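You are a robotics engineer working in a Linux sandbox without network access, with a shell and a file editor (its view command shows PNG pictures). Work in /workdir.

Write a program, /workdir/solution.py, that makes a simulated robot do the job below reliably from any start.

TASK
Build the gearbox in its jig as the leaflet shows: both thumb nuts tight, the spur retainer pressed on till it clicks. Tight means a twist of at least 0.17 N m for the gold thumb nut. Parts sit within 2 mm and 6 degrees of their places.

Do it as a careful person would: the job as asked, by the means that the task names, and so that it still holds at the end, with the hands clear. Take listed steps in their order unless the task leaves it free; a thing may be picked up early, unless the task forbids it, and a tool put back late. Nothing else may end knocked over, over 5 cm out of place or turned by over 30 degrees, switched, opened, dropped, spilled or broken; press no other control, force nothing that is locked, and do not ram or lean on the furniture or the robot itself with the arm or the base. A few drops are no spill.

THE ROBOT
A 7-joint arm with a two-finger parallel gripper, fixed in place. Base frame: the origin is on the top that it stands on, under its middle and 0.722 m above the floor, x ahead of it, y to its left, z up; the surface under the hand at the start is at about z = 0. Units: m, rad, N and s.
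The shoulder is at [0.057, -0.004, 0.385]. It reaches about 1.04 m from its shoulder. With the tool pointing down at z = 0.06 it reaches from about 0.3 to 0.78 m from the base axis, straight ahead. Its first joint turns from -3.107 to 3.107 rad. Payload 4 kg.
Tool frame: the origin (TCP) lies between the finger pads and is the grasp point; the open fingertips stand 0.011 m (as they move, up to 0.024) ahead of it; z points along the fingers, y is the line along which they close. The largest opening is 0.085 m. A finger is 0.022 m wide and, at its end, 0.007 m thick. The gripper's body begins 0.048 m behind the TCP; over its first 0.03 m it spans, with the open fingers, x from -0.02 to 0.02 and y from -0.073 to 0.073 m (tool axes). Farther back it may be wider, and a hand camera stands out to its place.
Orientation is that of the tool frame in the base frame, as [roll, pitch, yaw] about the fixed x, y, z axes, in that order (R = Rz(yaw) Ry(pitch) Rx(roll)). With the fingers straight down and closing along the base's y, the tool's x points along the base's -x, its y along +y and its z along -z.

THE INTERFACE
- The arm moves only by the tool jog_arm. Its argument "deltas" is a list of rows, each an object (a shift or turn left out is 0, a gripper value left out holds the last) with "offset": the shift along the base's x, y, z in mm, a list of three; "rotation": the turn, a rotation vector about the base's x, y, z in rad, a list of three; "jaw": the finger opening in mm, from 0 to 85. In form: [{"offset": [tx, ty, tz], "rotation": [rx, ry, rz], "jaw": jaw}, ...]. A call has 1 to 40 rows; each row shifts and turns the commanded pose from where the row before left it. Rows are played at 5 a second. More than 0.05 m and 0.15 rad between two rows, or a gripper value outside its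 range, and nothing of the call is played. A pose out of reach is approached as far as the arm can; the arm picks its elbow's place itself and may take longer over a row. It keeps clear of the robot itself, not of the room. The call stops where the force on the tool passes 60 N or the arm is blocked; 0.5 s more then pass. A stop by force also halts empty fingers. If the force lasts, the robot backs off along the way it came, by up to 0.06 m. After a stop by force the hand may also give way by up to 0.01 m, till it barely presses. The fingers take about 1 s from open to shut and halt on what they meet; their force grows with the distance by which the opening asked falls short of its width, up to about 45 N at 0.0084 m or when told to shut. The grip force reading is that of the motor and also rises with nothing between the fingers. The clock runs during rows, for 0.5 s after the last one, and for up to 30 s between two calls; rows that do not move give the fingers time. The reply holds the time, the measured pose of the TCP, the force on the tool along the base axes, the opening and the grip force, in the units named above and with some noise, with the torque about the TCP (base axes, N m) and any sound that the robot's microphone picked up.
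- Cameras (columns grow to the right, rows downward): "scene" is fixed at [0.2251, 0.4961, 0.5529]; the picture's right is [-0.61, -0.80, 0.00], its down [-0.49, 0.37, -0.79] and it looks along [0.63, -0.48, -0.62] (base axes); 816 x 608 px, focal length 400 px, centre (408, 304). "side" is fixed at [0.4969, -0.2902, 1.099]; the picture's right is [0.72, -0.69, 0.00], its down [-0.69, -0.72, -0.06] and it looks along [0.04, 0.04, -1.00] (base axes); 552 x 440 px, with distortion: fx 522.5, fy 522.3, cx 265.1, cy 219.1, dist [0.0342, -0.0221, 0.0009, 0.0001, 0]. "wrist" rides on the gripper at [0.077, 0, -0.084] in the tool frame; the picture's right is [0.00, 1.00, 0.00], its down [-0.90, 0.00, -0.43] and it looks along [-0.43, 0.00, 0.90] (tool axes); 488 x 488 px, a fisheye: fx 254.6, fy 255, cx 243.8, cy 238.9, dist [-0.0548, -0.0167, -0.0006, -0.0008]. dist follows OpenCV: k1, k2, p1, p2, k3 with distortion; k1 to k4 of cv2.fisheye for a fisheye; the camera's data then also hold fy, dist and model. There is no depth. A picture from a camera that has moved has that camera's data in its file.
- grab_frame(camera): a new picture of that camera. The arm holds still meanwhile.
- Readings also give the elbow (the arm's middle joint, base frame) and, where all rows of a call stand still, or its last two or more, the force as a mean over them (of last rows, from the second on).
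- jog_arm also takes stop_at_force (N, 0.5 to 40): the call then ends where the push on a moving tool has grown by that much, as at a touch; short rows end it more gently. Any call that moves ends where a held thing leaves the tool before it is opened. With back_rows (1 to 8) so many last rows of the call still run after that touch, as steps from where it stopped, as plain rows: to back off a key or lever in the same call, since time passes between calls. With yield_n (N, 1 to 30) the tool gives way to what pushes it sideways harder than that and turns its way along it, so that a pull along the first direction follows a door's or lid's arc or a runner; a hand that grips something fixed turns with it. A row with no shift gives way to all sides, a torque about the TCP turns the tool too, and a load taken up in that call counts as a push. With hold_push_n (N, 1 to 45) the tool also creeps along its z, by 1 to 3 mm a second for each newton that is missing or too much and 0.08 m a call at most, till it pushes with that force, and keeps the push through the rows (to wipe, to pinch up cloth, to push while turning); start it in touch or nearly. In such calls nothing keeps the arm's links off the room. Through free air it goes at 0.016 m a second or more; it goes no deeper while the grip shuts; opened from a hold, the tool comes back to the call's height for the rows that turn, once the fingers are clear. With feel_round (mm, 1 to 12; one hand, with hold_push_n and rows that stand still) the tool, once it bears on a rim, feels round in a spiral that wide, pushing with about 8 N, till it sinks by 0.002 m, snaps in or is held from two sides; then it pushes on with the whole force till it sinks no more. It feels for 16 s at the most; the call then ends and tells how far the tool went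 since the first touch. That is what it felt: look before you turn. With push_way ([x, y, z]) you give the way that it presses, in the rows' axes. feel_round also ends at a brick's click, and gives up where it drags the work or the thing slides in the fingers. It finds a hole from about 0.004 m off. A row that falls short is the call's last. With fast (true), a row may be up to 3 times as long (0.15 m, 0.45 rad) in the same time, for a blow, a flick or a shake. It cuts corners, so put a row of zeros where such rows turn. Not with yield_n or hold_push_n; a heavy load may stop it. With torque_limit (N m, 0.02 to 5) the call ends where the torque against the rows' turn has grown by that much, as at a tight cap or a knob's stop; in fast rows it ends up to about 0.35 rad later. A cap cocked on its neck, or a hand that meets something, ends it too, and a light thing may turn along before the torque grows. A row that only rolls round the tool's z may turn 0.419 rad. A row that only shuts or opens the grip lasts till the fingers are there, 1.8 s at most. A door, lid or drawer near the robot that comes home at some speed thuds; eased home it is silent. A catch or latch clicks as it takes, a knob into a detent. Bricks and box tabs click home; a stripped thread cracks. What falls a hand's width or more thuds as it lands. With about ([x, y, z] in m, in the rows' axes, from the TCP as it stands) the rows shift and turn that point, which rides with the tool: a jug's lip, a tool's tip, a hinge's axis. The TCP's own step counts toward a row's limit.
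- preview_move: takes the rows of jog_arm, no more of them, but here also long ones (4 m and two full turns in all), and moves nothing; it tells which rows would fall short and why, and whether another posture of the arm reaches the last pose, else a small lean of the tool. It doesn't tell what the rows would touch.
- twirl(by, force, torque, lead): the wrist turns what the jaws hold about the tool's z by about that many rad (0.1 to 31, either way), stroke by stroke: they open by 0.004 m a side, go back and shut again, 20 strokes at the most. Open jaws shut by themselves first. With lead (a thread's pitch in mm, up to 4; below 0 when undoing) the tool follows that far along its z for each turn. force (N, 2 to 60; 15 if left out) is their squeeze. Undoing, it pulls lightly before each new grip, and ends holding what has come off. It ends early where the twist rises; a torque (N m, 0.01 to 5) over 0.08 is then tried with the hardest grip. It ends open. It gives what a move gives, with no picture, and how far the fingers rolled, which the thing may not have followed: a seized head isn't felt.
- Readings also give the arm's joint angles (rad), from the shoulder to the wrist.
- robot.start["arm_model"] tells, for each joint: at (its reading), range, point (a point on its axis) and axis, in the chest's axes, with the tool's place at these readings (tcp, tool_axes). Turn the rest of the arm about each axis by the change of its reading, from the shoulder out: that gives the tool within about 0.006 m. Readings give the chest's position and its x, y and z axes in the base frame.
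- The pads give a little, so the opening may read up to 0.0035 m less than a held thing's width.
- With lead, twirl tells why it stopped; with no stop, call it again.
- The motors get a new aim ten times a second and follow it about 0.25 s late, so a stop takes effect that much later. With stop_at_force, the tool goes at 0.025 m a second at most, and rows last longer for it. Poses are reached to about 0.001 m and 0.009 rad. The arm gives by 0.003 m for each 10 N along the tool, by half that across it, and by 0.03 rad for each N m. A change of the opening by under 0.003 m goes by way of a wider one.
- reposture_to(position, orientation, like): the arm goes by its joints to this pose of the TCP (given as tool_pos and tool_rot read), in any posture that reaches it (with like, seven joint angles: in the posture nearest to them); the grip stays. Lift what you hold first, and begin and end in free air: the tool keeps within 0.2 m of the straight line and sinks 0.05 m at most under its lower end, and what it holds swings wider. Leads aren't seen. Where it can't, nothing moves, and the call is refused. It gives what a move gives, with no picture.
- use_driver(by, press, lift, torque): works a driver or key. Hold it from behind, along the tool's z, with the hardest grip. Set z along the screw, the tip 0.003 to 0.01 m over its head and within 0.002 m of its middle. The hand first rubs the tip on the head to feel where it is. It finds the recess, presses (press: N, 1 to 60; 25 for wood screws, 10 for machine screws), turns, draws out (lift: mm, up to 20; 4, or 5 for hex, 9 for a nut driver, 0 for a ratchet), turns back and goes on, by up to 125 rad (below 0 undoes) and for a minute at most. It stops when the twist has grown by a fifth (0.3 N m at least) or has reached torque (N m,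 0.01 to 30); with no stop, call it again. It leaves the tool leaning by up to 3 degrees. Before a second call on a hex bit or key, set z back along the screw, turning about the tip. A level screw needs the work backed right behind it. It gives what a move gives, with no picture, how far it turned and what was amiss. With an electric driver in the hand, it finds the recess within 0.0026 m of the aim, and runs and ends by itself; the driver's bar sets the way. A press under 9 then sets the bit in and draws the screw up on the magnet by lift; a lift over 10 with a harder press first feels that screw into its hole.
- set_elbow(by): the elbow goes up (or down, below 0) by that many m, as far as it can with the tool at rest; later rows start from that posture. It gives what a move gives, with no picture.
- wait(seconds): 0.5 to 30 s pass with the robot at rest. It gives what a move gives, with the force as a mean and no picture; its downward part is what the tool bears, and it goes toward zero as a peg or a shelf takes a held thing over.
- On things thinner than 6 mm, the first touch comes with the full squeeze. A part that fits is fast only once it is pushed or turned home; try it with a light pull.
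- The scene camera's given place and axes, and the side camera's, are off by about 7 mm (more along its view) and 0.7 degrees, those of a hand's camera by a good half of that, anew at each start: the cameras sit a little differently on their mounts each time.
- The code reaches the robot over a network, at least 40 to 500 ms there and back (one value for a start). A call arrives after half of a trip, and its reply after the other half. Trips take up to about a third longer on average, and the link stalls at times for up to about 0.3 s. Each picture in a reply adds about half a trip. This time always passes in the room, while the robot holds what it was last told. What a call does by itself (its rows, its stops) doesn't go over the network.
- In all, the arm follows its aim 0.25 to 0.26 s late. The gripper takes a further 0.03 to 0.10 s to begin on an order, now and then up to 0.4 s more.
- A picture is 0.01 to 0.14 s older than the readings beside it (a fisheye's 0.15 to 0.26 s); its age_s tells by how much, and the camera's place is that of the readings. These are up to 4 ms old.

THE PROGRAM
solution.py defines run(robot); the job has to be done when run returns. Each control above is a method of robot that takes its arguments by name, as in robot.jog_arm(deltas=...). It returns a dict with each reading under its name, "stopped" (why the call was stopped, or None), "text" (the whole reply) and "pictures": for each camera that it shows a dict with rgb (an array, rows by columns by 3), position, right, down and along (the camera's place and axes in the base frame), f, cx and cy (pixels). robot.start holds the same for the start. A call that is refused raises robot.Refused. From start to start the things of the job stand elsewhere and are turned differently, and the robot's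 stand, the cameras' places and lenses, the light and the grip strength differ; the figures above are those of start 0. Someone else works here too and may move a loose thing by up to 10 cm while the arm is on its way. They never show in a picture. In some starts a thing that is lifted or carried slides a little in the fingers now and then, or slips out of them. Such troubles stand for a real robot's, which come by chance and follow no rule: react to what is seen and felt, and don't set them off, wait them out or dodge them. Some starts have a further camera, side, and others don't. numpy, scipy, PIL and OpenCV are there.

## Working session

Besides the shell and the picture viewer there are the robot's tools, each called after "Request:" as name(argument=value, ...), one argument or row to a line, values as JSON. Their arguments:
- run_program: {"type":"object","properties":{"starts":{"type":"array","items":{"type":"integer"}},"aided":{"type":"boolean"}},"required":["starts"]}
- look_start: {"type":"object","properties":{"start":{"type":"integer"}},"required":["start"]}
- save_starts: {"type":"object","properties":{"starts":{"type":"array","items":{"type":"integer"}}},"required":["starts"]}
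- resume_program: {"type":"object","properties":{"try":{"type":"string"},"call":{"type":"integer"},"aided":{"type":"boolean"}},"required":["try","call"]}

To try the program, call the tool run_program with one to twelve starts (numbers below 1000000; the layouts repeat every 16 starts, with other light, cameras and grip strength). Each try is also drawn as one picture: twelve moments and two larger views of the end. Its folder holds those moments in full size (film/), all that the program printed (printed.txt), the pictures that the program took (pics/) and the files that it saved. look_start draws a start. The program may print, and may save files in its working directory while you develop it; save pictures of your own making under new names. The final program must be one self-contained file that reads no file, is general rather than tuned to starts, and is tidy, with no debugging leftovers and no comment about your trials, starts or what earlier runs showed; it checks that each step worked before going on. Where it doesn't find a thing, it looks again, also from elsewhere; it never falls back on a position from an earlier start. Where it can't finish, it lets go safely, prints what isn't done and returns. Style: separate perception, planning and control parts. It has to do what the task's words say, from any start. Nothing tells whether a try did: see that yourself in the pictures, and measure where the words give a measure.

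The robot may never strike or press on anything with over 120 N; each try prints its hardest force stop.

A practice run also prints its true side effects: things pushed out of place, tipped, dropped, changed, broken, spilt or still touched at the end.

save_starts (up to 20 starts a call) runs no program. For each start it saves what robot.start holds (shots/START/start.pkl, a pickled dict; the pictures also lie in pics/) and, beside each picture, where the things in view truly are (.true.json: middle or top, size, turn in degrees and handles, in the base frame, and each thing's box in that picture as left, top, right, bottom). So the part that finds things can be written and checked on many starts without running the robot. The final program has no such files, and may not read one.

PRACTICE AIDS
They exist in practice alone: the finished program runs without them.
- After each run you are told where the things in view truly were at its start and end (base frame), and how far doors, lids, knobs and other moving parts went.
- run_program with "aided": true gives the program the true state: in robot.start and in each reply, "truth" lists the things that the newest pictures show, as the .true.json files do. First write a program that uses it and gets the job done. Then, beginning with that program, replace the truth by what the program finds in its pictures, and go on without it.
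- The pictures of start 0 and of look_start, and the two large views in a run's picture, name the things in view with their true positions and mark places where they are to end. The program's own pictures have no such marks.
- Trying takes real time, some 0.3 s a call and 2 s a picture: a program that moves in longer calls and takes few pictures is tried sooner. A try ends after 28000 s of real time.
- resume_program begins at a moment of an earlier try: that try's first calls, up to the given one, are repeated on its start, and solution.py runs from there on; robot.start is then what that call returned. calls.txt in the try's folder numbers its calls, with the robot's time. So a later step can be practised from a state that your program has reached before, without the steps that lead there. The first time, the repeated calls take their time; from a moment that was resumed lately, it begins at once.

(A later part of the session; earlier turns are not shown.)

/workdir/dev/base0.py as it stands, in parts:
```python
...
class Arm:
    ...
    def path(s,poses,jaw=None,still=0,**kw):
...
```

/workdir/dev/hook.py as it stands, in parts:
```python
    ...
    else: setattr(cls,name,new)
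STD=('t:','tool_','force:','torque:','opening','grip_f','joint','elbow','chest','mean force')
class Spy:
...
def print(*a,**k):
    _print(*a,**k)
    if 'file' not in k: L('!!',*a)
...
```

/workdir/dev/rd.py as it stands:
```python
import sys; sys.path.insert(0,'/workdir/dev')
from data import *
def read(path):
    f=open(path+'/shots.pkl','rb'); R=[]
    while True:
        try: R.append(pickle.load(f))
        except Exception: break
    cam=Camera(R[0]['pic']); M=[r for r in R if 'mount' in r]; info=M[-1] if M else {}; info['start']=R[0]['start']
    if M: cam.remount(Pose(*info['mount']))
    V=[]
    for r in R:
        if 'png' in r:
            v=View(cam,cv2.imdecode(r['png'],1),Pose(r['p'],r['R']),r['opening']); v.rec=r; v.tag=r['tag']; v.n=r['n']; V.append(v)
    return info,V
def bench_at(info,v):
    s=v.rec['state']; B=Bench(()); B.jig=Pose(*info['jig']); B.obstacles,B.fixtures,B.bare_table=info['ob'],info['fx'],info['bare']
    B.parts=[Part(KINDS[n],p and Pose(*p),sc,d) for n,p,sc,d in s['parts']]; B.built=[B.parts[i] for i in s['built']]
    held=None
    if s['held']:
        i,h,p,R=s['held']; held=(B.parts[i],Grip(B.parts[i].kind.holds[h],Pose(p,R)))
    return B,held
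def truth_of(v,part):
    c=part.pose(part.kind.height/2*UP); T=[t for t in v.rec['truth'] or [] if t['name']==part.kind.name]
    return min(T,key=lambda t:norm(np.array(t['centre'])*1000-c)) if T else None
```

```bash
cd /workdir && awk '/===== 10 /,/===== 11 /' runs/017_start56/log.txt | cut -c1-260; grep -n "60 N\|force on" runs/017_start56/log.txt | cut -c1-300
```

```text
1327.2 ===== 10 large blue bearing call 476 cpu 104
1333.0   gearbox #67 True 2 s0.52 play [-0.2 -0.4]  ERR [ 0.5 -0.2 -0.5] ttilt 0 dyaw 0.2
1333.0  plan  direct True w 28 lean 20 tip 3.6 q [ 0.4  0.9  0.   2.3 -0.3  0.2  0.1]
1342.9   refit #68 confirm True large blue bearing s0.59 at [239.7  94.1   4. ] tilt 0 ERR [ 0.7  0.1 -0. ] ttilt 0
1352.6   creep True [-0.7  0.1  1.2] F [ 0.9 -0.3  0.2]
1354.5   grasp False 28 False 0.0 16.9 F [ 0.4 -0.5  6.7]
1358.2 !! large blue bearing: the fingers did not get hold of it
1381.6  inspect #70 large blue bearing True guess [239.7  94.1   4. ] 0.00 | large blue bearing s0.60 at [236.1 104.8   4. ] tilt 0 ERR [ 0.1 -0.2  0. ] ttilt 0
1381.6  plan  direct True w 28 lean 10 tip 3.6 q [ 0.5  0.9  0.   2.5  0.2 -0.1 -0.4]
1392.4   refit #71 confirm True large blue bearing s0.62 at [236.5 104.8   4. ] tilt 0 ERR [ 0.5 -0.2  0. ] ttilt 0
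1402.2   creep True [-0.4  0.1  1. ] F [ 0.1 -0.6  0. ]
1402.2   >> jog_arm stops so far: 1, the hardest at 60 N / stopped in row 2: the force on the tool passed its limit at 60 N (the readings are from after the stop) F [1.2, -0.1, 1.9]
1403.9   grasp False 28 False 0.3 21.5 F [-0.2 -0.2  4.6]
1403.9   >> jog_arm stops so far: 1, the hardest at 60 N F [-0.1, 0.4, 0.0]
1405.7   >> jog_arm stops so far: 1, the hardest at 60 N F [0.0, 0.4, -0.5]
1407.1 !! large blue bearing: the fingers did not get hold of it
1407.1   >> reposture_to stops so far: 1, the hardest at 60 N F [-0.2, 0.0, -0.3]
1415.7   >> wait stops so far: 1, the hardest at 60 N F [0.1, -0.2, -1.1]
1417.1   >> reposture_to stops so far: 1, the hardest at 60 N F [-0.2, -0.1, 0.0]
1426.6   >> reposture_to stops so far: 1, the hardest at 60 N F [-0.2, 0.1, -0.2]
1428.6   >> wait stops so far: 1, the hardest at 60 N F [-0.7, 0.3, -0.4]
1429.9  inspect #73 large blue bearing True guess [236.5 104.8   4. ] 0.00 | large blue bearing s0.62 at [240.   92.5   4. ] tilt 0 ERR [ 0.  -0.5  0. ] ttilt 0
1429.9  plan  direct True w 28 lean 10 tip 3.6 q [ 0.5  0.9  0.   2.5 -0.  -0.1  0. ]
1429.9   >> reposture_to stops so far: 1, the hardest at 60 N F [0.5, 0.6, 0.4]
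1436.4   >> reposture_to stops so far: 1, the hardest at 60 N F [-0.6, -1.0, 0.1]
1440.4   >> wait stops so far: 1, the hardest at 60 N F [0.8, -0.2, -0.5]
1441.8   refit #74 confirm True large blue bearing s0.66 at [240.2  92.6   4. ] tilt 0 ERR [ 0.2 -0.4  0. ] ttilt 0
1441.8   >> jog_arm stops so far: 1, the hardest at 60 N F [-0.7, 0.3, 0.6]
1444.9   >> jog_arm stops so far: 1, the hardest at 60 N F [-0.6, 0.2, -0.5]
1446.4   >> jog_arm stops so far: 1, the hardest at 60 N F [-1.1, -0.6, -1.2]
1447.6   >> jog_arm stops so far: 1, the hardest at 60 N F [-0.6, -0.7, 0.1]
1448.9   >> jog_arm stops so far: 1, the hardest at 60 N F [0.8, -0.1, -0.1]
1450.2   >> jog_arm stops so far: 1, the hardest at 60 N F [-0.2, 0.8, 0.6]
1451.4   >> jog_arm stops so far: 1, the hardest at 60 N F [1.0, 0.7, 0.8]
1453.3   grasp True 28 False 27.5 26.6 F [ 0.1 -0.1  0.2]
1453.3   >> jog_arm stops so far: 1, the hardest at 60 N F [0.2, 0.0, -0.5]
1454.9   >> reposture_to stops so far: 1, the hardest at 60 N F [-1.1, 0.0, 0.1]
1457.4   >> reposture_to stops so far: 1, the hardest at 60 N F [0.3, 0.2, -0.7]
1459.8   >> jog_arm stops so far: 1, the hardest at 60 N F [-0.1, 0.3, -0.3]
1461.2   >> jog_arm stops so far: 1, the hardest at 60 N F [-0.1, -0.5, 0.0]
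1462.7   >> jog_arm stops so far: 1, the hardest at 60 N F [0.1, -0.8, -0.3]
1463.9   >> jog_arm stops so far: 1, the hardest at 60 N F [0.2, 0.7, -0.9]
1465.2   >> jog_arm stops so far: 1, the hardest at 60 N F [0.0, -0.1, -0.1]
1466.4   >> jog_arm stops so far: 1, the hardest at 60 N F [0.2, -0.5, -0.5]
1467.7   creep True [-0.5 -0.4 -1. ] F [ 0.2 -0.5 -0.5]
1467.7   >> jog_arm stops so far: 1, the hardest at 60 N F [2.2, 0.6, 4.1]
1467.7   SLID jog_arm t 1472.0 [-0.4 -0.3  3.9] tilt 0 open 11.4
1472.0 !! large blue bearing: it slipped out of the fingers
1472.0   >> jog_arm stops so far: 1, the hardest at 60 N F [0.2, -0.1, -0.5]
1474.1   >> jog_arm stops so far: 1, the hardest at 60 N F [-0.4, 0.2, -0.3]
1475.8   >> reposture_to stops so far: 1, the hardest at 60 N F [0.1, 0.5, 0.6]
1480.5   >> reposture_to stops so far: 1, the hardest at 60 N F [-1.0, -0.1, 1.5]
1481.8   >> wait stops so far: 1, the hardest at 60 N F [-0.3, 0.0, 0.4]
1483.1   >> reposture_to stops so far: 1, the hardest at 60 N F [0.1, -0.2, 0.2]
1488.2   >> wait stops so far: 1, the hardest at 60 N F [0.6, 0.2, -0.3]
1489.6  inspect #76 large blue bearing True guess [473.8 194.6   4. ] 0.00 | large blue bearing s0.62 at [474.2 194.7  52. ] tilt 0 ERR [ 0.2 -0.3 -0. ] ttilt 0
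1489.6   >> wait stops so far: 1, the hardest at 60 N F [-0.1, -0.1, 0.3]
1492.9   >> reposture_to stops so far: 1, the hardest at 60 N F [0.6, -0.2, 0.8]
1497.0   >> wait stops so far: 1, the hardest at 60 N F [-0.1, -0.1, 0.1]
1498.3   gearbox #78 True 2 s0.53 play [ 0.7 -0.4]  ERR [ 0.4  0.8 -0.5] ttilt 0 dyaw -0.2
1498.3   place shift [-0.4  0.6  0. ]
1498.3   >> jog_arm stops so far: 1, the hardest at 60 N F [-0.4, 0.7, 0.8]
1500.9   >> reposture_to stops so far: 1, the hardest at 60 N F [-0.2, 0.0, -0.2]
1502.4   >> jog_arm stops so far: 1, the hardest at 60 N F [0.0, 0.6, -0.4]
1504.7   >> jog_arm stops so far: 1, the hardest at 60 N F [0.8, 0.0, 1.4]
1506.1   >> jog_arm stops so far: 1, the hardest at 60 N F [0.1, -0.1, -0.8]
1507.4   >> jog_arm stops so far: 1, the hardest at 60 N F [-0.7, -0.5, 0.0]
1508.6   >> jog_arm stops so far: 1, the hardest at 60 N F [-0.2, -0.3, 0.2]
1509.9   >> jog_arm stops so far: 1, the hardest at 60 N F [-0.4, 0.1, 0.0]
1513.2   touch [-0.6  0.4  3.8] F [-0.4  0.1  0. ]
1513.2   >> jog_arm stops so far: 1, the hardest at 60 N F [-1.3, -1.6, 10.6]
1516.0   press 9.0 {} [473.7 195.3  80. ] F [-1.3 -1.8  8.7] open 17.9
1516.0   >> jog_arm stops so far: 1, the hardest at 60 N F [-0.4, -0.4, -0.6]
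1517.7 ===== 11 small red bearing call 567 cpu 117
132:1402.2   >> jog_arm stops so far: 1, the hardest at 60 N / stopped in row 2: the force on the tool passed its limit at 60 N (the readings are from after the stop) F [1.2, -0.1, 1.9]
134:1403.9   >> jog_arm stops so far: 1, the hardest at 60 N F [-0.1, 0.4, 0.0]
135:1405.7   >> jog_arm stops so far: 1, the hardest at 60 N F [0.0, 0.4, -0.5]
137:1407.1   >> reposture_to stops so far: 1, the hardest at 60 N F [-0.2, 0.0, -0.3]
138:1415.7   >> wait stops so far: 1, the hardest at 60 N F [0.1, -0.2, -1.1]
139:1417.1   >> reposture_to stops so far: 1, the hardest at 60 N F [-0.2, -0.1, 0.0]
140:1426.6   >> reposture_to stops so far: 1, the hardest at 60 N F [-0.2, 0.1, -0.2]
141:1428.6   >> wait stops so far: 1, the hardest at 60 N F [-0.7, 0.3, -0.4]
144:1429.9   >> reposture_to stops so far: 1, the hardest at 60 N F [0.5, 0.6, 0.4]
145:1436.4   >> reposture_to stops so far: 1, the hardest at 60 N F [-0.6, -1.0, 0.1]
146:1440.4   >> wait stops so far: 1, the hardest at 60 N F [0.8, -0.2, -0.5]
148:1441.8   >> jog_arm stops so far: 1, the hardest at 60 N F [-0.7, 0.3, 0.6]
149:1444.9   >> jog_arm stops so far: 1, the hardest at 60 N F [-0.6, 0.2, -0.5]
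150:1446.4   >> jog_arm stops so far: 1, the hardest at 60 N F [-1.1, -0.6, -1.2]
151:1447.6   >> jog_arm stops so far: 1, the hardest at 60 N F [-0.6, -0.7, 0.1]
152:1448.9   >> jog_arm stops so far: 1, the hardest at 60 N F [0.8, -0.1, -0.1]
153:1450.2   >> jog_arm stops so far: 1, the hardest at 60 N F [-0.2, 0.8, 0.6]
154:1451.4   >> jog_arm stops so far: 1, the hardest at 60 N F [1.0, 0.7, 0.8]
156:1453.3   >> jog_arm stops so far: 1, the hardest at 60 N F [0.2, 0.0, -0.5]
157:1454.9   >> reposture_to stops so far: 1, the hardest at 60 N F [-1.1, 0.0, 0.1]
158:1457.4   >> reposture_to stops so far: 1, the hardest at 60 N F [0.3, 0.2, -0.7]
159:1459.8   >> jog_arm stops so far: 1, the hardest at 60 N F [-0.1, 0.3, -0.3]
160:1461.2   >> jog_arm stops so far: 1, the hardest at 60 N F [-0.1, -0.5, 0.0]
161:1462.7   >> jog_arm stops so far: 1, the hardest at 60 N F [0.1, -0.8, -0.3]
162:1463.9   >> jog_arm stops so far: 1, the hardest at 60 N F [0.2, 0.7, -0.9]
163:1465.2   >> jog_arm stops so far: 1, the hardest at 60 N F [0.0, -0.1, -0.1]
164:1466.4   >> jog_arm stops so far: 1, the hardest at 60 N F [0.2, -0.5, -0.5]
166:1467.7   >> jog_arm stops so far: 1, the hardest at 60 N F [2.2, 0.6, 4.1]
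169:1472.0   >> jog_arm stops so far: 1, the hardest at 60 N F [0.2, -0.1, -0.5]
170:1474.1   >> jog_arm stops so far: 1, the hardest at 60 N F [-0.4, 0.2, -0.3]
171:1475.8   >> reposture_to stops so far: 1, the hardest at 60 N F [0.1, 0.5, 0.6]
172:1480.5   >> reposture_to stops so far: 1, the hardest at 60 N F [-1.0, -0.1, 1.5]
173:1481.8   >> wait stops so far: 1, the hardest at 60 N F [-0.3, 0.0, 0.4]
174:1483.1   >> reposture_to stops so far: 1, the hardest at 60 N F [0.1, -0.2, 0.2]
175:1488.2   >> wait stops so far: 1, the hardest at 60 N F [0.6, 0.2, -0.3]
177:1489.6   >> wait stops so far: 1, the hardest at 60 N F [-0.1, -0.1, 0.3]
178:1492.9   >> reposture_to stops so far: 1, the hardest at 60 N F [0.6, -0.2, 0.8]
179:1497.0   >> wait stops so far: 1, the hardest at 60 N F [-0.1, -0.1, 0.1]
182:1498.3   >> jog_arm stops so far: 1, the hardest at 60 N F [-0.4, 0.7, 0.8]
183:1500.9   >> reposture_to stops so far: 1, the hardest at 60 N F [-0.2, 0.0, -0.2]
184:1502.4   >> jog_arm stops so far: 1, the hardest at 60 N F [0.0, 0.6, -0.4]
185:1504.7   >> jog_arm stops so far: 1, the hardest at 60 N F [0.8, 0.0, 1.4]
186:1506.1   >> jog_arm stops so far: 1, the hardest at 60 N F [0.1, -0.1, -0.8]
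187:1507.4   >> jog_arm stops so far: 1, the hardest at 60 N F [-0.7, -0.5, 0.0]
188:1508.6   >> jog_arm stops so far: 1, the hardest at 60 N F [-0.2, -0.3, 0.2]
189:1509.9   >> jog_arm stops so far: 1, the hardest at 60 N F [-0.4, 0.1, 0.0]
191:1513.2   >> jog_arm stops so far: 1, the hardest at 60 N F [-1.3, -1.6, 10.6]
193:1516.0   >> jog_arm stops so far: 1, the hardest at 60 N F [-0.4, -0.4, -0.6]
195:1517.7   >> wait stops so far: 1, the hardest at 60 N F [0.4, 0.0, 0.5]
196:1519.0   >> reposture_to stops so far: 1, the hardest at 60 N F [-0.1, 0.1, -1.0]
197:1521.1   >> wait stops so far: 1, the hardest at 60 N F [-0.1, 0.2, 0.0]
200:1522.4   >> jog_arm stops so far: 1, the hardest at 60 N F [0.0, 0.7, 0.2]
201:1526.4   >> reposture_to stops so far: 1, the hardest at 60 N F [-0.5, 0.1, 0.0]
202:1529.3   >> wait stops so far: 1, the hardest at 60 N F [0.3, -0.4, -0.3]
204:1530.7   >> jog_arm stops so far: 1, the hardest at 60 N F [0.2, 0.5, -0.2]
205:1533.9   >> jog_arm stops so far: 1, the hardest at 60 N F [-0.3, -1.1, 0.2]
206:1535.4   >> jog_arm stops so far: 1, the hardest at 60 N F [0.7, 0.5, 0.0]
207:1536.6   >> jog_arm stops so far: 1, the hardest at 60 N F [0.1, 0.3, 0.3]
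208:1537.9   >> jog_arm stops so far: 1, the hardest at 60 N F [0.6, 0.0, 0.6]
209:1539.2   >> jog_arm stops so far: 1, the hardest at 60 N F [-0.1, 0.1, -0.4]
210:1540.4   >> jog_arm stops so far: 1, the hardest at 60 N F [-0.5, 0.2, 0.4]
212:1542.0   >> jog_arm stops so far: 1, the hardest at 60 N F [0.5, -0.1, -0.6]
213:1543.7   >> reposture_to stops so far: 1, the hardest at 60 N F [-0.5, -0.3, 0.0]
214:1546.5   >> jog_arm stops so far: 1, the hardest at 60 N F [-0.2, 0.3, -0.6]
215:1548.0   >> jog_arm stops so far: 1, the hardest at 60 N F [-0.2, 0.1, 0.5]
216:1549.3   >> jog_arm stops so far: 1, the hardest at 60 N F [0.4, 0.6, -0.2]
217:1550.5   >> jog_arm stops so far: 1, the hardest at 60 N F [-0.1, 1.3, 0.0]
218:1551.7   >> jog_arm stops so far: 1, the hardest at 60 N F [0.0, 0.4, 0.4]
219:1553.0   >> jog_arm stops so far: 1, the hardest at 60 N F [0.3, 0.6, 0.2]
220:1554.3   >> jog_arm stops so far: 1, the hardest at 60 N F [0.1, 1.4, 0.0]
222:1561.7   >> jog_arm the tool went since the first touch: [-0.0002, 0.0001, 0.0] / stops so far: 1, the hardest at 60 N F [3.4, 1.5, 7.9]
224:1579.2   >> jog_arm stops so far: 1, the hardest at 60 N F [3.8, 2.1, 1.8]
225:1580.2   >> jog_arm stops so far: 1, the hardest at 60 N F [1.0, 0.6, 0.6]
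227:1581.6   >> jog_arm stops so far: 1, the hardest at 60 N F [-0.4, 0.2, -0.2]
228:1583.0   >> jog_arm stops so far: 1, the hardest at 60 N F [0.7, -0.1, 0.5]
229:1584.7   >> wait stops so far: 1, the hardest at 60 N F [0.3, 0.2, -0.2]
230:1586.0   >> reposture_to stops so far: 1, the hardest at 60 N F [0.5, 0.0, -0.7]
231:1588.4   >> wait stops so far: 1, the hardest at 60 N F [-0.4, -0.2, -0.4]
236:1589.8   >> jog_arm stops so far: 1, the hardest at 60 N F [-0.2, -0.3, -0.9]
237:1593.0   >> reposture_to stops so far: 1, the hardest at 60 N F [0.3, 0.7, 0.4]
238:1598.4   >> wait stops so far: 1, the hardest at 60 N F [0.2, -0.7, 0.6]
240:1599.9   >> jog_arm stops so far: 1, the hardest at 60 N F [0.0, 0.0, -0.6]
241:1603.5   >> jog_arm stops so far: 1, the hardest at 60 N F [-0.9, -0.4, 0.5]
242:1604.8   >> jog_arm stops so far: 1, the hardest at 60 N F [0.8, -1.1, 0.1]
243:1606.0   >> jog_arm stops so far: 1, the hardest at 60 N F [-1.1, 0.1, 0.3]
244:1607.3   >> jog_arm stops so far: 1, the hardest at 60 N F [0.2, 0.7, -0.8]
245:1608.5   >> jog_arm stops so far: 1, the hardest at 60 N F [0.3, 0.2, -0.3]
247:1609.8   >> jog_arm stops so far: 1, the hardest at 60 N F [0.6, 0.3, 0.0]
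249:1611.4   >> jog_arm stops so far: 1, the hardest at 60 N F [-0.5, 0.1, -0.8]
250:1613.1   >> reposture_to stops so far: 1, the hardest at 60 N F [0.6, -0.2, -0.9]
251:1619.2   >> jog_arm stops so far: 1, the hardest at 60 N F [0.7, 1.1, 0.2]
252:1620.7   >> jog_arm stops so far: 1, the hardest at 60 N F [0.5, -0.1, 0.4]
253:1622.0   >> jog_arm stops so far: 1, the hardest at 60 N F [-0.8, 1.0, -0.4]
254:1623.3   >> jog_arm stops so far: 1, the hardest at 60 N F [-0.6, 0.2, -0.2]
255:1624.5   >> jog_arm stops so far: 1, the hardest at 60 N F [0.2, -0.2, 0.1]
256:1625.8   >> jog_arm stops so far: 1, the hardest at 60 N F [0.6, -0.1, -0.4]
257:1627.0   >> jog_arm stops so far: 1, the hardest at 60 N F [-0.5, -1.0, 0.0]
259:1633.6   >> jog_arm stops so far: 1, the hardest at 60 N F [0.3, 0.0, -1.1]
260:1635.1   >> jog_arm stops so far: 1, the hardest at 60 N F [-0.1, -0.1, -0.7]
261:1636.7   >> wait stops so far: 1, the hardest at 60 N F [0.4, 0.0, 0.0]
262:1638.1   >> reposture_to stops so far: 1, the hardest at 60 N F [-0.5, 1.1, -0.3]
263:1645.3   >> reposture_to stops so far: 1, the hardest at 60 N F [1.1, 0.4, 0.0]
264:1646.5   >> wait stops so far: 1, the hardest at 60 N F [0.3, -0.5, 0.0]
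269:1647.8   >> jog_arm stops so far: 1, the hardest at 60 N F [1.1, -0.2, 0.2]
270:1651.1   >> reposture_to stops so far: 1, the hardest at 60 N F [-0.5, 0.3, 0.1]
271:1654.6   >> wait stops so far: 1, the hardest at 60 N F [0.1, -0.3, -0.9]
273:1656.0   >> jog_arm stops so far: 1, the hardest at 60 N F [-0.5, -0.3, -0.2]
274:1660.0   >> jog_arm stops so far: 1, the hardest at 60 N F [-0.2, -0.3, -0.1]
275:1661.2   >> jog_arm stops so far: 1, the hardest at 60 N F [-1.0, -0.7, 0.0]
276:1662.5   >> jog_arm stops so far: 1, the hardest at 60 N F [0.9, 0.7, 0.0]
277:1663.8   >> jog_arm stops so far: 1, the hardest at 60 N F [-0.2, -1.1, 1.1]
278:1665.0   >> jog_arm stops so far: 1, the hardest at 60 N F [-0.1, -1.1, 0.8]
279:1666.2   >> jog_arm stops so far: 1, the hardest at 60 N F [0.3, -0.1, -0.3]
281:1667.9   >> jog_arm stops so far: 1, the hardest at 60 N F [-0.2, -0.9, 0.0]
282:1669.5   >> reposture_to stops so far: 1, the hardest at 60 N F [0.1, 0.0, -0.6]
283:1673.5   >> jog_arm stops so far: 1, the hardest at 60 N F [-1.6, 0.9, -0.2]
284:1675.0   >> jog_arm stops so far: 1, the hardest at 60 N F [-0.3, 0.5, -0.4]
285:1676.2   >> jog_arm stops so far: 1, the hardest at 60 N F [-0.8, -0.2, -1.3]
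286:1677.5   >> jog_arm stops so far: 1, the hardest at 60 N F [0.0, -0.1, -0.1]
287:1678.8   >> jog_arm stops so far: 1, the hardest at 60 N F [-0.6, 0.6, 0.1]
288:1680.0   >> jog_arm stops so far: 1, the hardest at 60 N F [0.3, 0.5, -0.1]
289:1681.3   >> jog_arm stops so far: 1, the hardest at 60 N F [0.0, -0.2, -0.3]
291:1686.5   >> jog_arm stops so far: 1, the hardest at 60 N F [0.3, 0.2, -0.4]
292:1687.9   >> jog_arm stops so far: 1, the hardest at 60 N F [-0.2, 0.9, -0.7]
293:1689.6   >> wait stops so far: 1, the hardest at 60 N F [-0.3, -0.4, -0.2]
294:1690.9   >> reposture_to stops so far: 1, the hardest at 60 N F [0.8, -0.8, 0.9]
295:1694.9   >> wait stops so far: 1, the hardest at 60 N F [-0.4, -0.4, 0.3]
300:1696.3   >> jog_arm stops so far: 1, the hardest at 60 N F [0.7, 0.0, -0.1]
301:1699.6   >> reposture_to stops so far: 1, the hardest at 60 N F [-0.5, 0.1, -0.1]
302:1703.2   >> reposture_to stops so far: 1, the hardest at 60 N F [-0.5, 0.1, 0.1]
303:1705.0   >> wait stops so far: 1, the hardest at 60 N F [-0.8, 0.6, -0.3]
305:1706.3   >> jog_arm stops so far: 1, the hardest at 60 N F [0.1, 0.4, -0.1]
306:1709.5   >> jog_arm stops so far: 1, the hardest at 60 N F [-0.5, -0.3, 0.3]
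307:1711.0   >> jog_arm stops so far: 1, the hardest at 60 N F [0.0, -0.6, 0.2]
308:1712.2   >> jog_arm stops so far: 1, the hardest at 60 N F [0.4, -0.3, -0.8]
309:1713.5   >> jog_arm stops so far: 1, the hardest at 60 N F [0.2, -0.7, 0.2]
310:1714.9   >> jog_arm stops so far: 1, the hardest at 60 N F [-0.7, 0.5, 0.9]
311:1716.2   >> jog_arm stops so far: 1, the hardest at 60 N F [-0.6, 0.0, -0.5]
313:1717.8   >> jog_arm stops so far: 1, the hardest at 60 N F [-0.4, -1.3, 0.5]
314:1719.5   >> reposture_to stops so far: 1, the hardest at 60 N F [-0.1, -1.1, -0.3]
315:1720.8   >> reposture_to stops so far: 1, the hardest at 60 N F [0.6, 0.5, 0.2]
316:1722.8   >> jog_arm stops so far: 1, the hardest at 60 N F [0.5, 0.2, -0.8]
317:1724.3   >> jog_arm stops so far: 1, the hardest at 60 N F [0.1, -0.2, -0.2]
318:1725.8   >> jog_arm stops so far: 1, the hardest at 60 N F [0.7, -0.8, -0.2]
319:1727.0   >> jog_arm stops so far: 1, the hardest at 60 N F [-0.5, 0.8, -0.2]
320:1728.3   >> jog_arm stops so far: 1, the hardest at 60 N F [-0.8, -0.6, 0.0]
321:1729.5   >> jog_arm stops so far: 1, the hardest at 60 N F [0.4, 0.3, 0.4]
323:1730.8   >> jog_arm heard: snap / stops so far: 1, the hardest at 60 N F [0.5, -0.8, -0.7]
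325:1734.9   >> jog_arm stops so far: 1, the hardest at 60 N F [-0.4, 0.0, -0.2]
326:1736.3   >> jog_arm stops so far: 1, the hardest at 60 N F [0.4, -0.8, -0.9]
327:1738.0   >> wait stops so far: 1, the hardest at 60 N F [1.0, -0.8, -0.2]
328:1739.3   >> reposture_to stops so far: 1, the hardest at 60 N F [0.2, 0.2, 0.3]
329:1742.5   >> wait stops so far: 1, the hardest at 60 N F [1.0, -0.1, -0.7]
332:1743.8   >> jog_arm stops so far: 1, the hardest at 60 N F [-0.4, -0.2, 0.6]
333:1747.2   >> reposture_to stops so far: 1, the hardest at 60 N F [-0.4, 0.4, -0.3]
334:1750.2   >> jog_arm stops so far: 1, the hardest at 60 N F [0.2, 0.5, 0.2]
335:1752.6   >> jog_arm stops so far: 1, the hardest at 60 N F [-0.1, 0.4, -0.4]
336:1753.9   >> jog_arm stops so far: 1, the hardest at 60 N F [-0.6, 0.1, 0.5]
337:1755.2   >> jog_arm stops so far: 1, the hardest at 60 N F [0.2, -0.9, 0.1]
338:1756.4   >> jog_arm stops so far: 1, the hardest at 60 N F [-0.3, 0.4, 0.2]
340:1759.5   >> jog_arm stops so far: 1, the hardest at 60 N F [-3.8, -2.6, 28.6]
342:1762.3   >> jog_arm stops so far: 1, the hardest at 60 N F [0.3, -0.2, -0.3]
344:1764.0   >> jog_arm stops so far: 1, the hardest at 60 N F [-0.3, 0.3, -0.4]
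```

```bash
cd /workdir && sed -i "s/STD=('t:',/STD=('stops so far','t:',/" dev/hook.py && grep -h -A1 "creep True" runs/01[4567]_start*/log.txt | grep -B1 grasp | grep -v '^--' | cut -c1-90 | paste - - | awk '{print}' | cut -c1-170 | head -40; echo; grep -c grasp runs/01[4567]_start*/log.txt | awk -F: '{s+=$2} END{print s}'; grep -h "grasp False" runs/01[4567]_start*/log.txt | wc -l; sed -n '486,496p' runs/017_start56/calls.txt | cut -c1-330
```

```text
 275.7   creep True [ 1.4 -0.   0.5] F [-0.1  0.2  0.6]	 277.4   grasp True 22 22.2 44.9 F [-0.2  0.   0.4]
 372.7   creep True [0.2 0.8 0.6] F [ 0.1 -0.4  0.1]	 374.4   grasp True 31 30.6 45.4 F [-0.1  0.1  0.2]
1206.0   creep True [ 0.  -0.7 -0.8] F [-0.2  0.3 -0.1]	1207.4   grasp True 28 27.4 40.1 F [-0.1 -0.   0.2]
 882.1   creep True [-0.2 -1.   0.8] F [-0.9  0.5 -0.3]	 883.5   grasp True 22 21.4 29.8 F [-0.  -0.   0.4]
1380.0   creep True [ 0.2 -0.5 -0.9] F [ 0.5  0.5 -0.7]	1381.3   grasp True 28 27.0 29.7 F [0.3 0.3 0.2]
 298.7   creep True [ 0.9  0.3 -0.7] F [-0.4 -0.5  0.1]	 300.2   grasp True 8 7.7 28.7 F [-0.   0.   0.1]
 471.3   creep True [-0.1 -0.4  0.9] F [-0.1  0.9  0.8]	 472.8   grasp True 12 12.3 29.1 F [ 0.2 -0.  -0. ]
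1247.0   creep True [ 0.4  0.8 -1. ] F [-0.7 -0.2 -0.8]	1248.5   grasp True 38 37.6 28.1 F [0.2 0.1 0.2]
1334.8   creep True [-0.1  0.6 -1.1] F [-0.8 -0.4  0.2]	1336.4   grasp True 16.5 16.8 28.5 F [0.  0.2 0.1]
 186.8   creep True [-0.7  0.3 -0.8] F [-0.3 -0.4 -0.2]	 188.2   grasp True 28 27.4 25.7 F [ 0.1 -0.1  0.4]
 521.2   creep True [-0.2  0.7 -0.9] F [-0.4  0.  -0.5]	 522.6   grasp True 59 58.7 25.5 F [ 0.1 -0.   0.2]
 375.5   creep True [ 0.9 -0.  -1.1] F [-0.2 -0.2  0.3]	 377.0   grasp True 12 12.0 24.6 F [0.2 0.  0.1]
 185.0   creep True [-0.9 -0.4  0.5] F [0.1 0.2 0.2]	 186.6   grasp True 16 16.0 22.3 F [-0.1  0.1  0.3]
 318.2   creep True [ 0.1  1.1 -0.8] F [ 0.5 -0.5 -0.2]	 319.8   grasp True 8 7.5 23.0 F [ 0.  -0.1 -0.2]
 619.8   creep True [-0.7  1.  -0.7] F [-0.6  0.4 -0.6]	 621.3   grasp True 59 58.9 23.1 F [-0.2 -0.2  0.3]
1350.5   creep True [ 0.6  0.8 -0.2] F [ 0.5 -0.3 -0.2]	1352.1   grasp True 22 21.9 22.9 F [-0.1  0.1  0. ]
 234.1   creep True [-1.  -0.6 -0.8] F [-0.1  0.6  0.3]	 235.5   grasp True 22 21.5 35.0 F [-0.2  0.2  0.2]
 388.3   creep True [0.9 0.4 0.3] F [ 0.3 -0.1  0.3]	 389.8   grasp True 8 7.7 34.7 F [0.  0.1 0. ]
 206.5   creep True [-1.   0.3 -0.4] F [-0.6  0.1 -0.3]	 207.8   grasp True 28 27.4 22.2 F [-0.1  0.   0.2]
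 283.9   creep True [0.7 0.3 0.9] F [-0.1 -0.4 -0.1]	 285.2   grasp True 8 7.8 21.5 F [ 0.1  0.  -0.1]
 198.9   creep True [ 0.9  0.6 -0.5] F [0.8 0.  0.4]	 200.3   grasp True 28 28.2 33.0 F [0.  0.3 0.5]
 279.4   creep True [0.5 0.9 1.1] F [0.  0.6 0. ]	 280.8   grasp True 8 7.5 32.4 F [-0.1  0.1  0.2]
 568.2   creep True [-0.8 -0.5  0.3] F [0.3 0.1 0. ]	 569.6   grasp True 8 8.1 43.8 F [ 0.1 -0.2  0.4]
 926.9   creep True [ 1.4  0.7 -0.5] F [-0.4 -0.5  0.6]	 928.2   grasp True 22 21.4 44.5 F [-0.1 -0.3  0.3]
1324.0   creep True [ 0.2 -1.1  0.4] F [-0.1  0.2  0.8]	1325.4   grasp True 16.5 16.5 44.0 F [-0.2  0.1  0.3]
 226.3   creep True [-1.9 -0.2  0.7] F [-0.3  0.7  0. ]	 228.0   grasp True 16 16.1 44.7 F [0.3 0.1 0.2]
 311.4   creep True [ 0.7  0.4 -0.7] F [ 0.1 -1.   0.4]	 313.3   grasp True 22 22.2 45.0 F [-0.   0.1 -0.1]
 367.5   creep True [-0.2 -0.5  0.9] F [ 0.6  0.2 -0.3]	 369.2   grasp True 8 7.8 44.3 F [0.1 0.2 0.1]
 475.5   creep True [-1.3 -1.   0.5] F [-0.4 -0.5 -0.3]	 477.3   grasp True 12 12.2 44.9 F [-0.1 -0.1 -0. ]
 693.3   creep True [ 0.1  1.  -1. ] F [-0.8 -0.9 -0.4]	 695.2   grasp True 22 21.3 44.8 F [ 0.  -0.   0.4]
1320.7   creep True [-1.2 -0.2 -0.3] F [-0.1  0.5 -0.6]	1322.4   grasp True 28 26.9 44.9 F [-0.3 -0.3  0.4]
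1424.2   creep True [ 0.6  0.6 -0.6] F [ 0.6 -0.5 -0.2]	1425.9   grasp True 38 37.7 44.8 F [-0.1  0.2  0. ]
 172.8   creep True [ 0.2  1.  -0.5] F [ 0.4  0.  -0.2]	 174.2   grasp True 16 16.0 25.5 F [-0.2 -0.3  0.2]
 450.1   creep True [-0.9 -0.4 -1.2] F [ 0.5  0.9 -0.2]	 451.4   grasp True 59 59.1 25.5 F [0.  0.1 0.2]
1070.6   creep True [-0.8 -1.4 -0.2] F [-0.1 -0.2 -0.1]	1072.0   grasp True 22 21.5 25.6 F [-0.1 -0.5  0.2]
1181.9   creep True [ 1.4  0.7 -0.5] F [-0.3  0.   0.3]	1183.2   grasp True 53 52.5 25.7 F [0.1 0.1 0.2]
1223.5   creep True [-0.  -1.   0.1] F [ 0.  -0.1 -0.5]	1224.9   grasp True 16.5 16.7 25.7 F [0.1 0.2 0.1]
 188.9   creep True [-0.8  0.6 -0.6] F [ 0.5  0.6 -0.2]	 190.3   grasp True 16 15.9 26.9 F [ 0.2 -0.5  0. ]
 450.7   creep True [-1.  -0.1 -0.5] F [ 0.  -0.9  0.7]	 452.1   grasp True 12 12.0 26.9 F [-0.  -0.1  0.3]
1399.6   creep True [-0.1  1.4  0.1] F [-0.6 -0.2 -0.4]	1401.0   grasp True 38 38.2 26.6 F [0.  0.4 0.4]

754
10
486 1343.2 s grab_frame
487 1346.1 s jog_arm
488 1347.6 s jog_arm
489 1348.8 s jog_arm
490 1350.2 s jog_arm
491 1351.4 s jog_arm
492 1352.6 s jog_arm
493 1354.5 s jog_arm
494 1356.8 s jog_arm
495 1358.2 s jog_arm
496 1367.1 s reposture_to
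```

```bash
cd /workdir && grep -B3 "grasp False" runs/01[4567]_start*/log.txt | grep -E "plan|grasp|refit" | sed 's/runs\///; s/\/log.txt//' | cut -c1-175
```

```text
014_start9- 402.8   refit #46 measure_hosts True small red bearing s0.71 at [294.  293.3  25. ] tilt 0 ERR [0.  0.3 0. ] ttilt 0
014_start9- 402.8  plan direct True w 8 lean 0 tip 35.0 q [-0.1  0.8  0.   2.4 -0.  -0.   0.3]
014_start9- 409.1   refit #47 confirm True top shaft s0.36 at [345.6 -16.   31. ] tilt 0 ERR [16.6  3.  23. ] ttilt 99
014_start9: 418.0   grasp False 8 0.2 35.6 F [-0.2 -0.1  0.1]
015_start0- 625.2  plan direct True w 22 lean 0 tip 3.0 q [-0.7  1.3  0.   0.9 -0.   1.   0.9]
015_start0- 634.0   refit #55 confirm True gold thumb nut s0.56 at [ 553.  -442.1    6. ] tilt 0 ERR [-0.  -0.1  0. ] ttilt 0
015_start0: 641.6   grasp False 22 0.0 32.8 F [ 0.   0.2 -0.1]
015_start2-1610.8  plan direct True w 16.5 lean 0 tip 3.0 q [-0.8  1.   0.   1.6 -0.   0.6 -0.9]
015_start2-1619.2   refit #84 confirm True spur retainer s0.59 at [ 432.8 -368.4    7. ] tilt 0 ERR [-0.2 -0.4  0. ] ttilt 0
015_start2:1629.3   grasp False 16.5 0.0 20.0 F [ 0.2 -0.1  0.1]
016_start42- 435.7  plan  direct True w 22 lean 0 tip 3.6 q [ 0.5  0.9  0.   2.3 -0.  -0.1 -2.1]
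016_start42- 441.4   refit #50 confirm True small red bearing s0.66 at [315.5 150.7   4. ] tilt 0 ERR [ 0.5 -0.3  0. ] ttilt 0
016_start42: 452.2   grasp False 22 0.1 27.8 F [-0.1  0.1 -0. ]
016_start42- 658.2  plan  direct True w 8 lean 0 tip 9.5 q [ 0.   0.8  0.   2.1 -0.   0.2  1.6]
016_start42- 668.2   refit #73 confirm True idler pin s0.60 at [445.6  13.7  30.7] tilt 0 ERR [-146.4  -79.3   26.7] ttilt 90
016_start42: 678.7   grasp False 8 0.2 28.5 F [-0.1 -0.1  0.1]
016_start42- 791.7  plan  direct True w 8 lean 0 tip 9.5 q [ 0.   0.8  0.   2.1 -0.   0.2 -1.6]
016_start42- 799.3   refit #86 confirm True idler pin s0.57 at [448.7   1.5  31.7] tilt 0 ERR [-143.3  -91.5   27.7] ttilt 90
016_start42: 808.3   grasp False 8 0.0 28.1 F [0.2 0.  0.2]
016_start42- 886.3  plan  direct True w 8 lean 0 tip 9.5 q [ 0.4  0.9  0.   1.9 -0.   0.4 -2.1]
016_start42- 892.6   refit #97 confirm True idler pin s0.70 at [467.  158.2  18.7] tilt 0 ERR [-125.    65.2   14.7] ttilt 90
016_start42: 903.0   grasp False 8 0.0 28.1 F [-0.1 -0.2 -0.3]
016_start42- 925.3  plan  direct True w 8 lean 0 tip 9.5 q [ 0.4  0.9  0.   1.9 -0.   0.4  1.6]
016_start42- 931.1   refit #101 confirm True idler pin s0.42 at [468.1 169.7  18.7] tilt 0 ERR [-123.9   76.7   14.7] ttilt 90
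016_start42: 941.7   grasp False 8 0.0 28.0 F [ 0.1  0.1 -0.1]
017_start56-1333.0  plan  direct True w 28 lean 20 tip 3.6 q [ 0.4  0.9  0.   2.3 -0.3  0.2  0.1]
017_start56-1342.9   refit #68 confirm True large blue bearing s0.59 at [239.7  94.1   4. ] tilt 0 ERR [ 0.7  0.1 -0. ] ttilt 0
017_start56:1354.5   grasp False 28 False 0.0 16.9 F [ 0.4 -0.5  6.7]
017_start56-1392.4   refit #71 confirm True large blue bearing s0.62 at [236.5 104.8   4. ] tilt 0 ERR [ 0.5 -0.2  0. ] ttilt 0
017_start56:1403.9   grasp False 28 False 0.3 21.5 F [-0.2 -0.2  4.6]
```

```bash
cd /workdir && python3 dev/scan.py 017 | sed -E 's/[0-9]+: place shift \[[^]]*\] +(x[0-9] )?\| //g; s/[0-9]+:feel \| //g' | cut -c1-700; grep -h twirl runs/017_start*/log.txt | grep -v "rose to the torque" | sed -E 's/^ *[0-9.]+ +>> twirl//; s/F \[.*//; s/[0-9.]+/N/g' | sort | uniq -c | sort -rn | cut -c1-250; for s in 48 50 52 54 55 56 57 58 59 60 62 63; do echo -n "$s: $(grep -c '>> twirl' runs/017_start$s/log.txt) twirls, grip $(grep -m1 'grasp True' runs/017_start$s/log.txt | awk '{print $7}'); "; done
```

```text
48 0:it slipped out of the finger | 7:insF | 7:the gearbox cover is not whe | 9:slid[ 0.5 -0.2 1.8] tilt 0 | 10:it slipped out of the finger | 14:The gearbox is built.
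50 10:insF | 10:the large blue bearing is no | 14:The gearbox is built.
52 map:insF | 7:slid[-1. 0.8 1. ] tilt 3 | 7:slid[ 0.8 0.1 -1.4] tilt 0 | 10:insF | 14:The gearbox is built.
54 3:slid[ 0.5 0.1 -3.3] tilt 2 | 14:The gearbox is built.
55 6:check s0.44 [-0.9  1.4 -0.2] | 14:The gearbox is built.
56 1:feel x2 | 1:check s0.54 [-0.3 -0.1 -2. ] | 6:slid[-0.4 0.3 -2.2] tilt 0 | 8:slid[-0.5 0.6 -3.2] tilt 0 | 10:the fingers did not get hold x2 | 10:slid[-0.4 -0.3 3.9] tilt 0 | 10:it slipped out of the finger | 14:The gearbox is built.
57 6:confi s0.52 [1.1 0.5 1.5] | 6:slid[-0.1 0.1 1.6] tilt 99 | 6:confi s0.6 [-0.4  0.8  1.5] | 6:slid[-1.4 -0.5 -0.6] tilt 99 | 7:it slipped out of the finger | 7:insF | 7:slid[-0.1 0.3 2.8] tilt 4 | 7:swing 4 | 7:slid[ 0.9 0.7 -4.1] tilt 5 | 7:slid[-0.9 -0.7 2.4] tilt 0 | 10:it slipped out of the finger | 14:The gearbox is built.
58 7:slid[-1.5 0.9 0.6] tilt 0 | 14:The gearbox is built.
59 0:slid[-0.7 -0.3 -1.5] tilt 0 | 11:insF | 11:the small red bearing is not | 14:The gearbox is built.
60 3:check s0.54 [-0.7 -1.5 -0.3] | 7:slid[-0.7 0.1 1.7] tilt 3 | 7:swing 2 | 11:slid[-0. -1. 2.3] tilt 0 | 14:The gearbox is built.
62 14:The gearbox is built.
63 9:slid[ 0.1 0.3 -2.2] tilt 0 | 14:The gearbox is built.
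     53  fingers rolled: N / strokes: N 
48: 6 twirls, grip 35.2; 50: 6 twirls, grip 43.9; 52: 6 twirls, grip 33.6; 54: 7 twirls, grip 22.1; 55: 6 twirls, grip 34.6; 56: 8 twirls, grip 26.8; 57: 6 twirls, grip 25.8; 58: 8 twirls, grip 19.9; 59: 6 twirls, grip 30.6; 60: 6 twirls, grip 39.6; 62: 6 twirls, grip 27.3; 63: 6 twirls, grip 29.2; 
```

```bash
cd /workdir && grep -h '>> twirl' runs/017_start{54,56,58}/log.txt | sed 's/stopped: the twist at the wrist//; s/ >> twirl fingers//' | cut -c1-190; grep -A4 "452.2   grasp False" runs/016_start42/log.txt | cut -c1-200
```

```text
 628.3   rolled: 17.279 / strokes: 6 F [-0.1, -1.2, -0.3] q7 1.40->-2.71 moved [-0.8 -1.  -2.8] None
 693.6   rolled: 15.708 / strokes: 6 F [-0.5, -0.7, -0.1] q7 -2.72->-2.70 moved [-3.   0.  -1.4] None
 765.8   rolled: 9.442 / strokes: 6 F [0.3, -0.4, -0.4] q7 -2.72->-3.06 moved [-3.1 -0.6 -0.8] None
 829.6   rolled: 0.192 / strokes: 2 /  rose to the torque asked for F [-0.7, 0.2, 0.5] q7 -3.05->-0.46 moved [-0.8 -0.1  0.3] the twist at the wrist rose to the torque asked for
 926.4   rolled: 15.708 / strokes: 6 F [-0.3, -0.2, 0.3] q7 -0.48->-2.65 moved [-0.7  0.2 -1.9] None
 990.1   rolled: 15.708 / strokes: 6 F [-0.6, 0.3, 0.8] q7 -2.68->-2.66 moved [-0.2  0.6 -2.4] None
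1063.2   rolled: 7.889 / strokes: 5 /  rose to the torque asked for F [0.0, 0.0, -0.1] q7 -2.68->-0.73 moved [ 0.3  1.6 -1.4] the twist at the wrist rose to the torque asked for
 748.3   rolled: 16.232 / strokes: 6 F [0.0, 0.2, 0.0] q7 0.02->-2.90 moved [-0.6 -0.5 -2.7] None
 815.8   rolled: 15.708 / strokes: 6 F [-0.4, 0.6, -0.7] q7 -2.90->-2.90 moved [-0.3  0.9 -2. ] None
 891.6   rolled: 7.156 / strokes: 6 F [0.7, 0.3, -0.9] q7 -2.90->-3.06 moved [ 0.2 -4.2 -0.4] None
 966.8   rolled: 0.384 / strokes: 2 /  rose to the torque asked for F [-0.2, 0.2, 0.3] q7 -3.06->-0.71 moved [ 0.3 -0.6  0.5] the twist at the wrist rose to the torque asked for
1082.1   rolled: 17.628 / strokes: 6 F [-0.5, 0.2, -1.0] q7 1.00->-2.86 moved [ 0.2  0.3 -4.1] None
1150.0   rolled: 15.533 / strokes: 6 F [0.0, -0.8, 0.6] q7 -2.89->-2.71 moved [ 0.8 -0.9 -1.9] None
1223.2   rolled: 8.5 / strokes: 7 F [0.0, -0.2, -0.1] q7 -2.75->-0.37 moved [-0.8  0.3 -1.7] None
1298.3   rolled: 0.035 / strokes: 2 /  rose to the torque asked for F [0.3, -0.3, 0.5] q7 -0.38->-0.43 moved [-0.4  0.3 -0.1] the twist at the wrist rose to the torque asked for
 686.7   rolled: 17.977 / strokes: 6 F [-0.5, -0.1, -0.9] q7 1.91->-2.01 moved [-1.3 -1.1 -2.5] None
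 755.1   rolled: 16.406 / strokes: 6 F [-0.5, 0.2, 0.6] q7 -2.03->-2.68 moved [-0.6  0.4 -2.9] None
 831.2   rolled: 12.566 / strokes: 5 F [-0.4, 0.4, 0.3] q7 -2.71->-2.68 moved [-2.   1.4  0.9] None
 902.6   rolled: 0.017 / strokes: 2 /  rose to the torque asked for F [0.6, 0.1, 0.4] q7 -2.73->-0.47 moved [-1.6  0.4 -0.2] the twist at the wrist rose to the torque asked for
1014.6   rolled: 14.661 / strokes: 6 F [-0.9, 0.0, -0.4] q7 -1.70->-2.78 moved [ 0.1 -0.7 -2.5] None
1077.4   rolled: 15.708 / strokes: 6 F [0.1, 0.0, -0.2] q7 -2.79->-2.76 moved [-0.2  0.5 -2.4] None
1151.4   rolled: 11.205 / strokes: 6 F [0.2, 0.2, 0.2] q7 -2.77->-0.87 moved [ 0.5  0.2 -0.8] None
1225.1   rolled: 3.142 / strokes: 4 /  rose to the torque asked for F [0.4, -0.3, -1.3] q7 -0.88->-0.92 moved [-0.4  0.7 -0.9] the twist at the wrist rose to the torque asked for
 452.2   grasp False 22 0.1 27.8 F [-0.1  0.1 -0. ]
 455.2 !! small red bearing: the fingers did not get hold of it
 461.6  inspect #52 small red bearing False guess [315.5 150.7   4. ] 0.00 | small red bearing s0.01 at [305.6 160.9   4. ] tilt 0 ERR [-71.4 -37.1   0. ] ttilt 0
 479.3  inspect #56 small red bearing True guess [376.6 197.9   4. ] 0.61 | small red bearing s0.67 at [376.8 198.1   4. ] tilt 0 ERR [-0.2  0.1  0. ] ttilt 0
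 479.3  plan  direct True w 22 lean 0 tip 3.6 q [ 0.6  0.9  0.   2.1 -0.   0.1 -2.1]
```

```bash
cd /workdir && python3 - <<'EOF'
import sys; sys.path.insert(0,'/workdir/dev')
from rd import *
info,V=read('runs/017_start58')
for t in V[-1].rec['truth']:
    if 'nut' in t['name'] or 'retainer' in t['name']: print(t)
print(len(V), sorted({t['name'] for v in V for t in v.rec['truth'] or []}))
EOF
ls runs/017_start58; cat runs/017_start58/printed.txt | head
```

```text
{'name': 'gold thumb nut', 'centre': [0.446, 0.03, 0.054], 'size': [0.022, 0.022, 0.012], 'yaw': -152.0, 'tilt': 0, 'foot_top_z': [0.048, 0.06]}
{'name': 'gold thumb nut', 'centre': [0.338, -0.081, 0.054], 'size': [0.022, 0.022, 0.012], 'yaw': 19.0, 'tilt': 0, 'foot_top_z': [0.048, 0.06]}
{'name': 'spur retainer', 'centre': [0.416, -0.001, 0.079], 'size': [0.017, 0.017, 0.014], 'yaw': -146.0, 'tilt': 0, 'foot_top_z': [0.072, 0.086]}
83 ['differential gear', 'end bell', 'gearbox case', 'gearbox cover', 'gearbox leaflet', 'gold thumb nut', 'idler gear', 'idler pin', 'large blue bearing', 'new rotor', 'slipper plate', 'small red bearing', 'spur retainer', 'top shaft', 'yellow spur gear']
calls.txt
film
film.png
log.txt
pics
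printed.txt
shots.pkl
solution.py
The gearbox is built.
```

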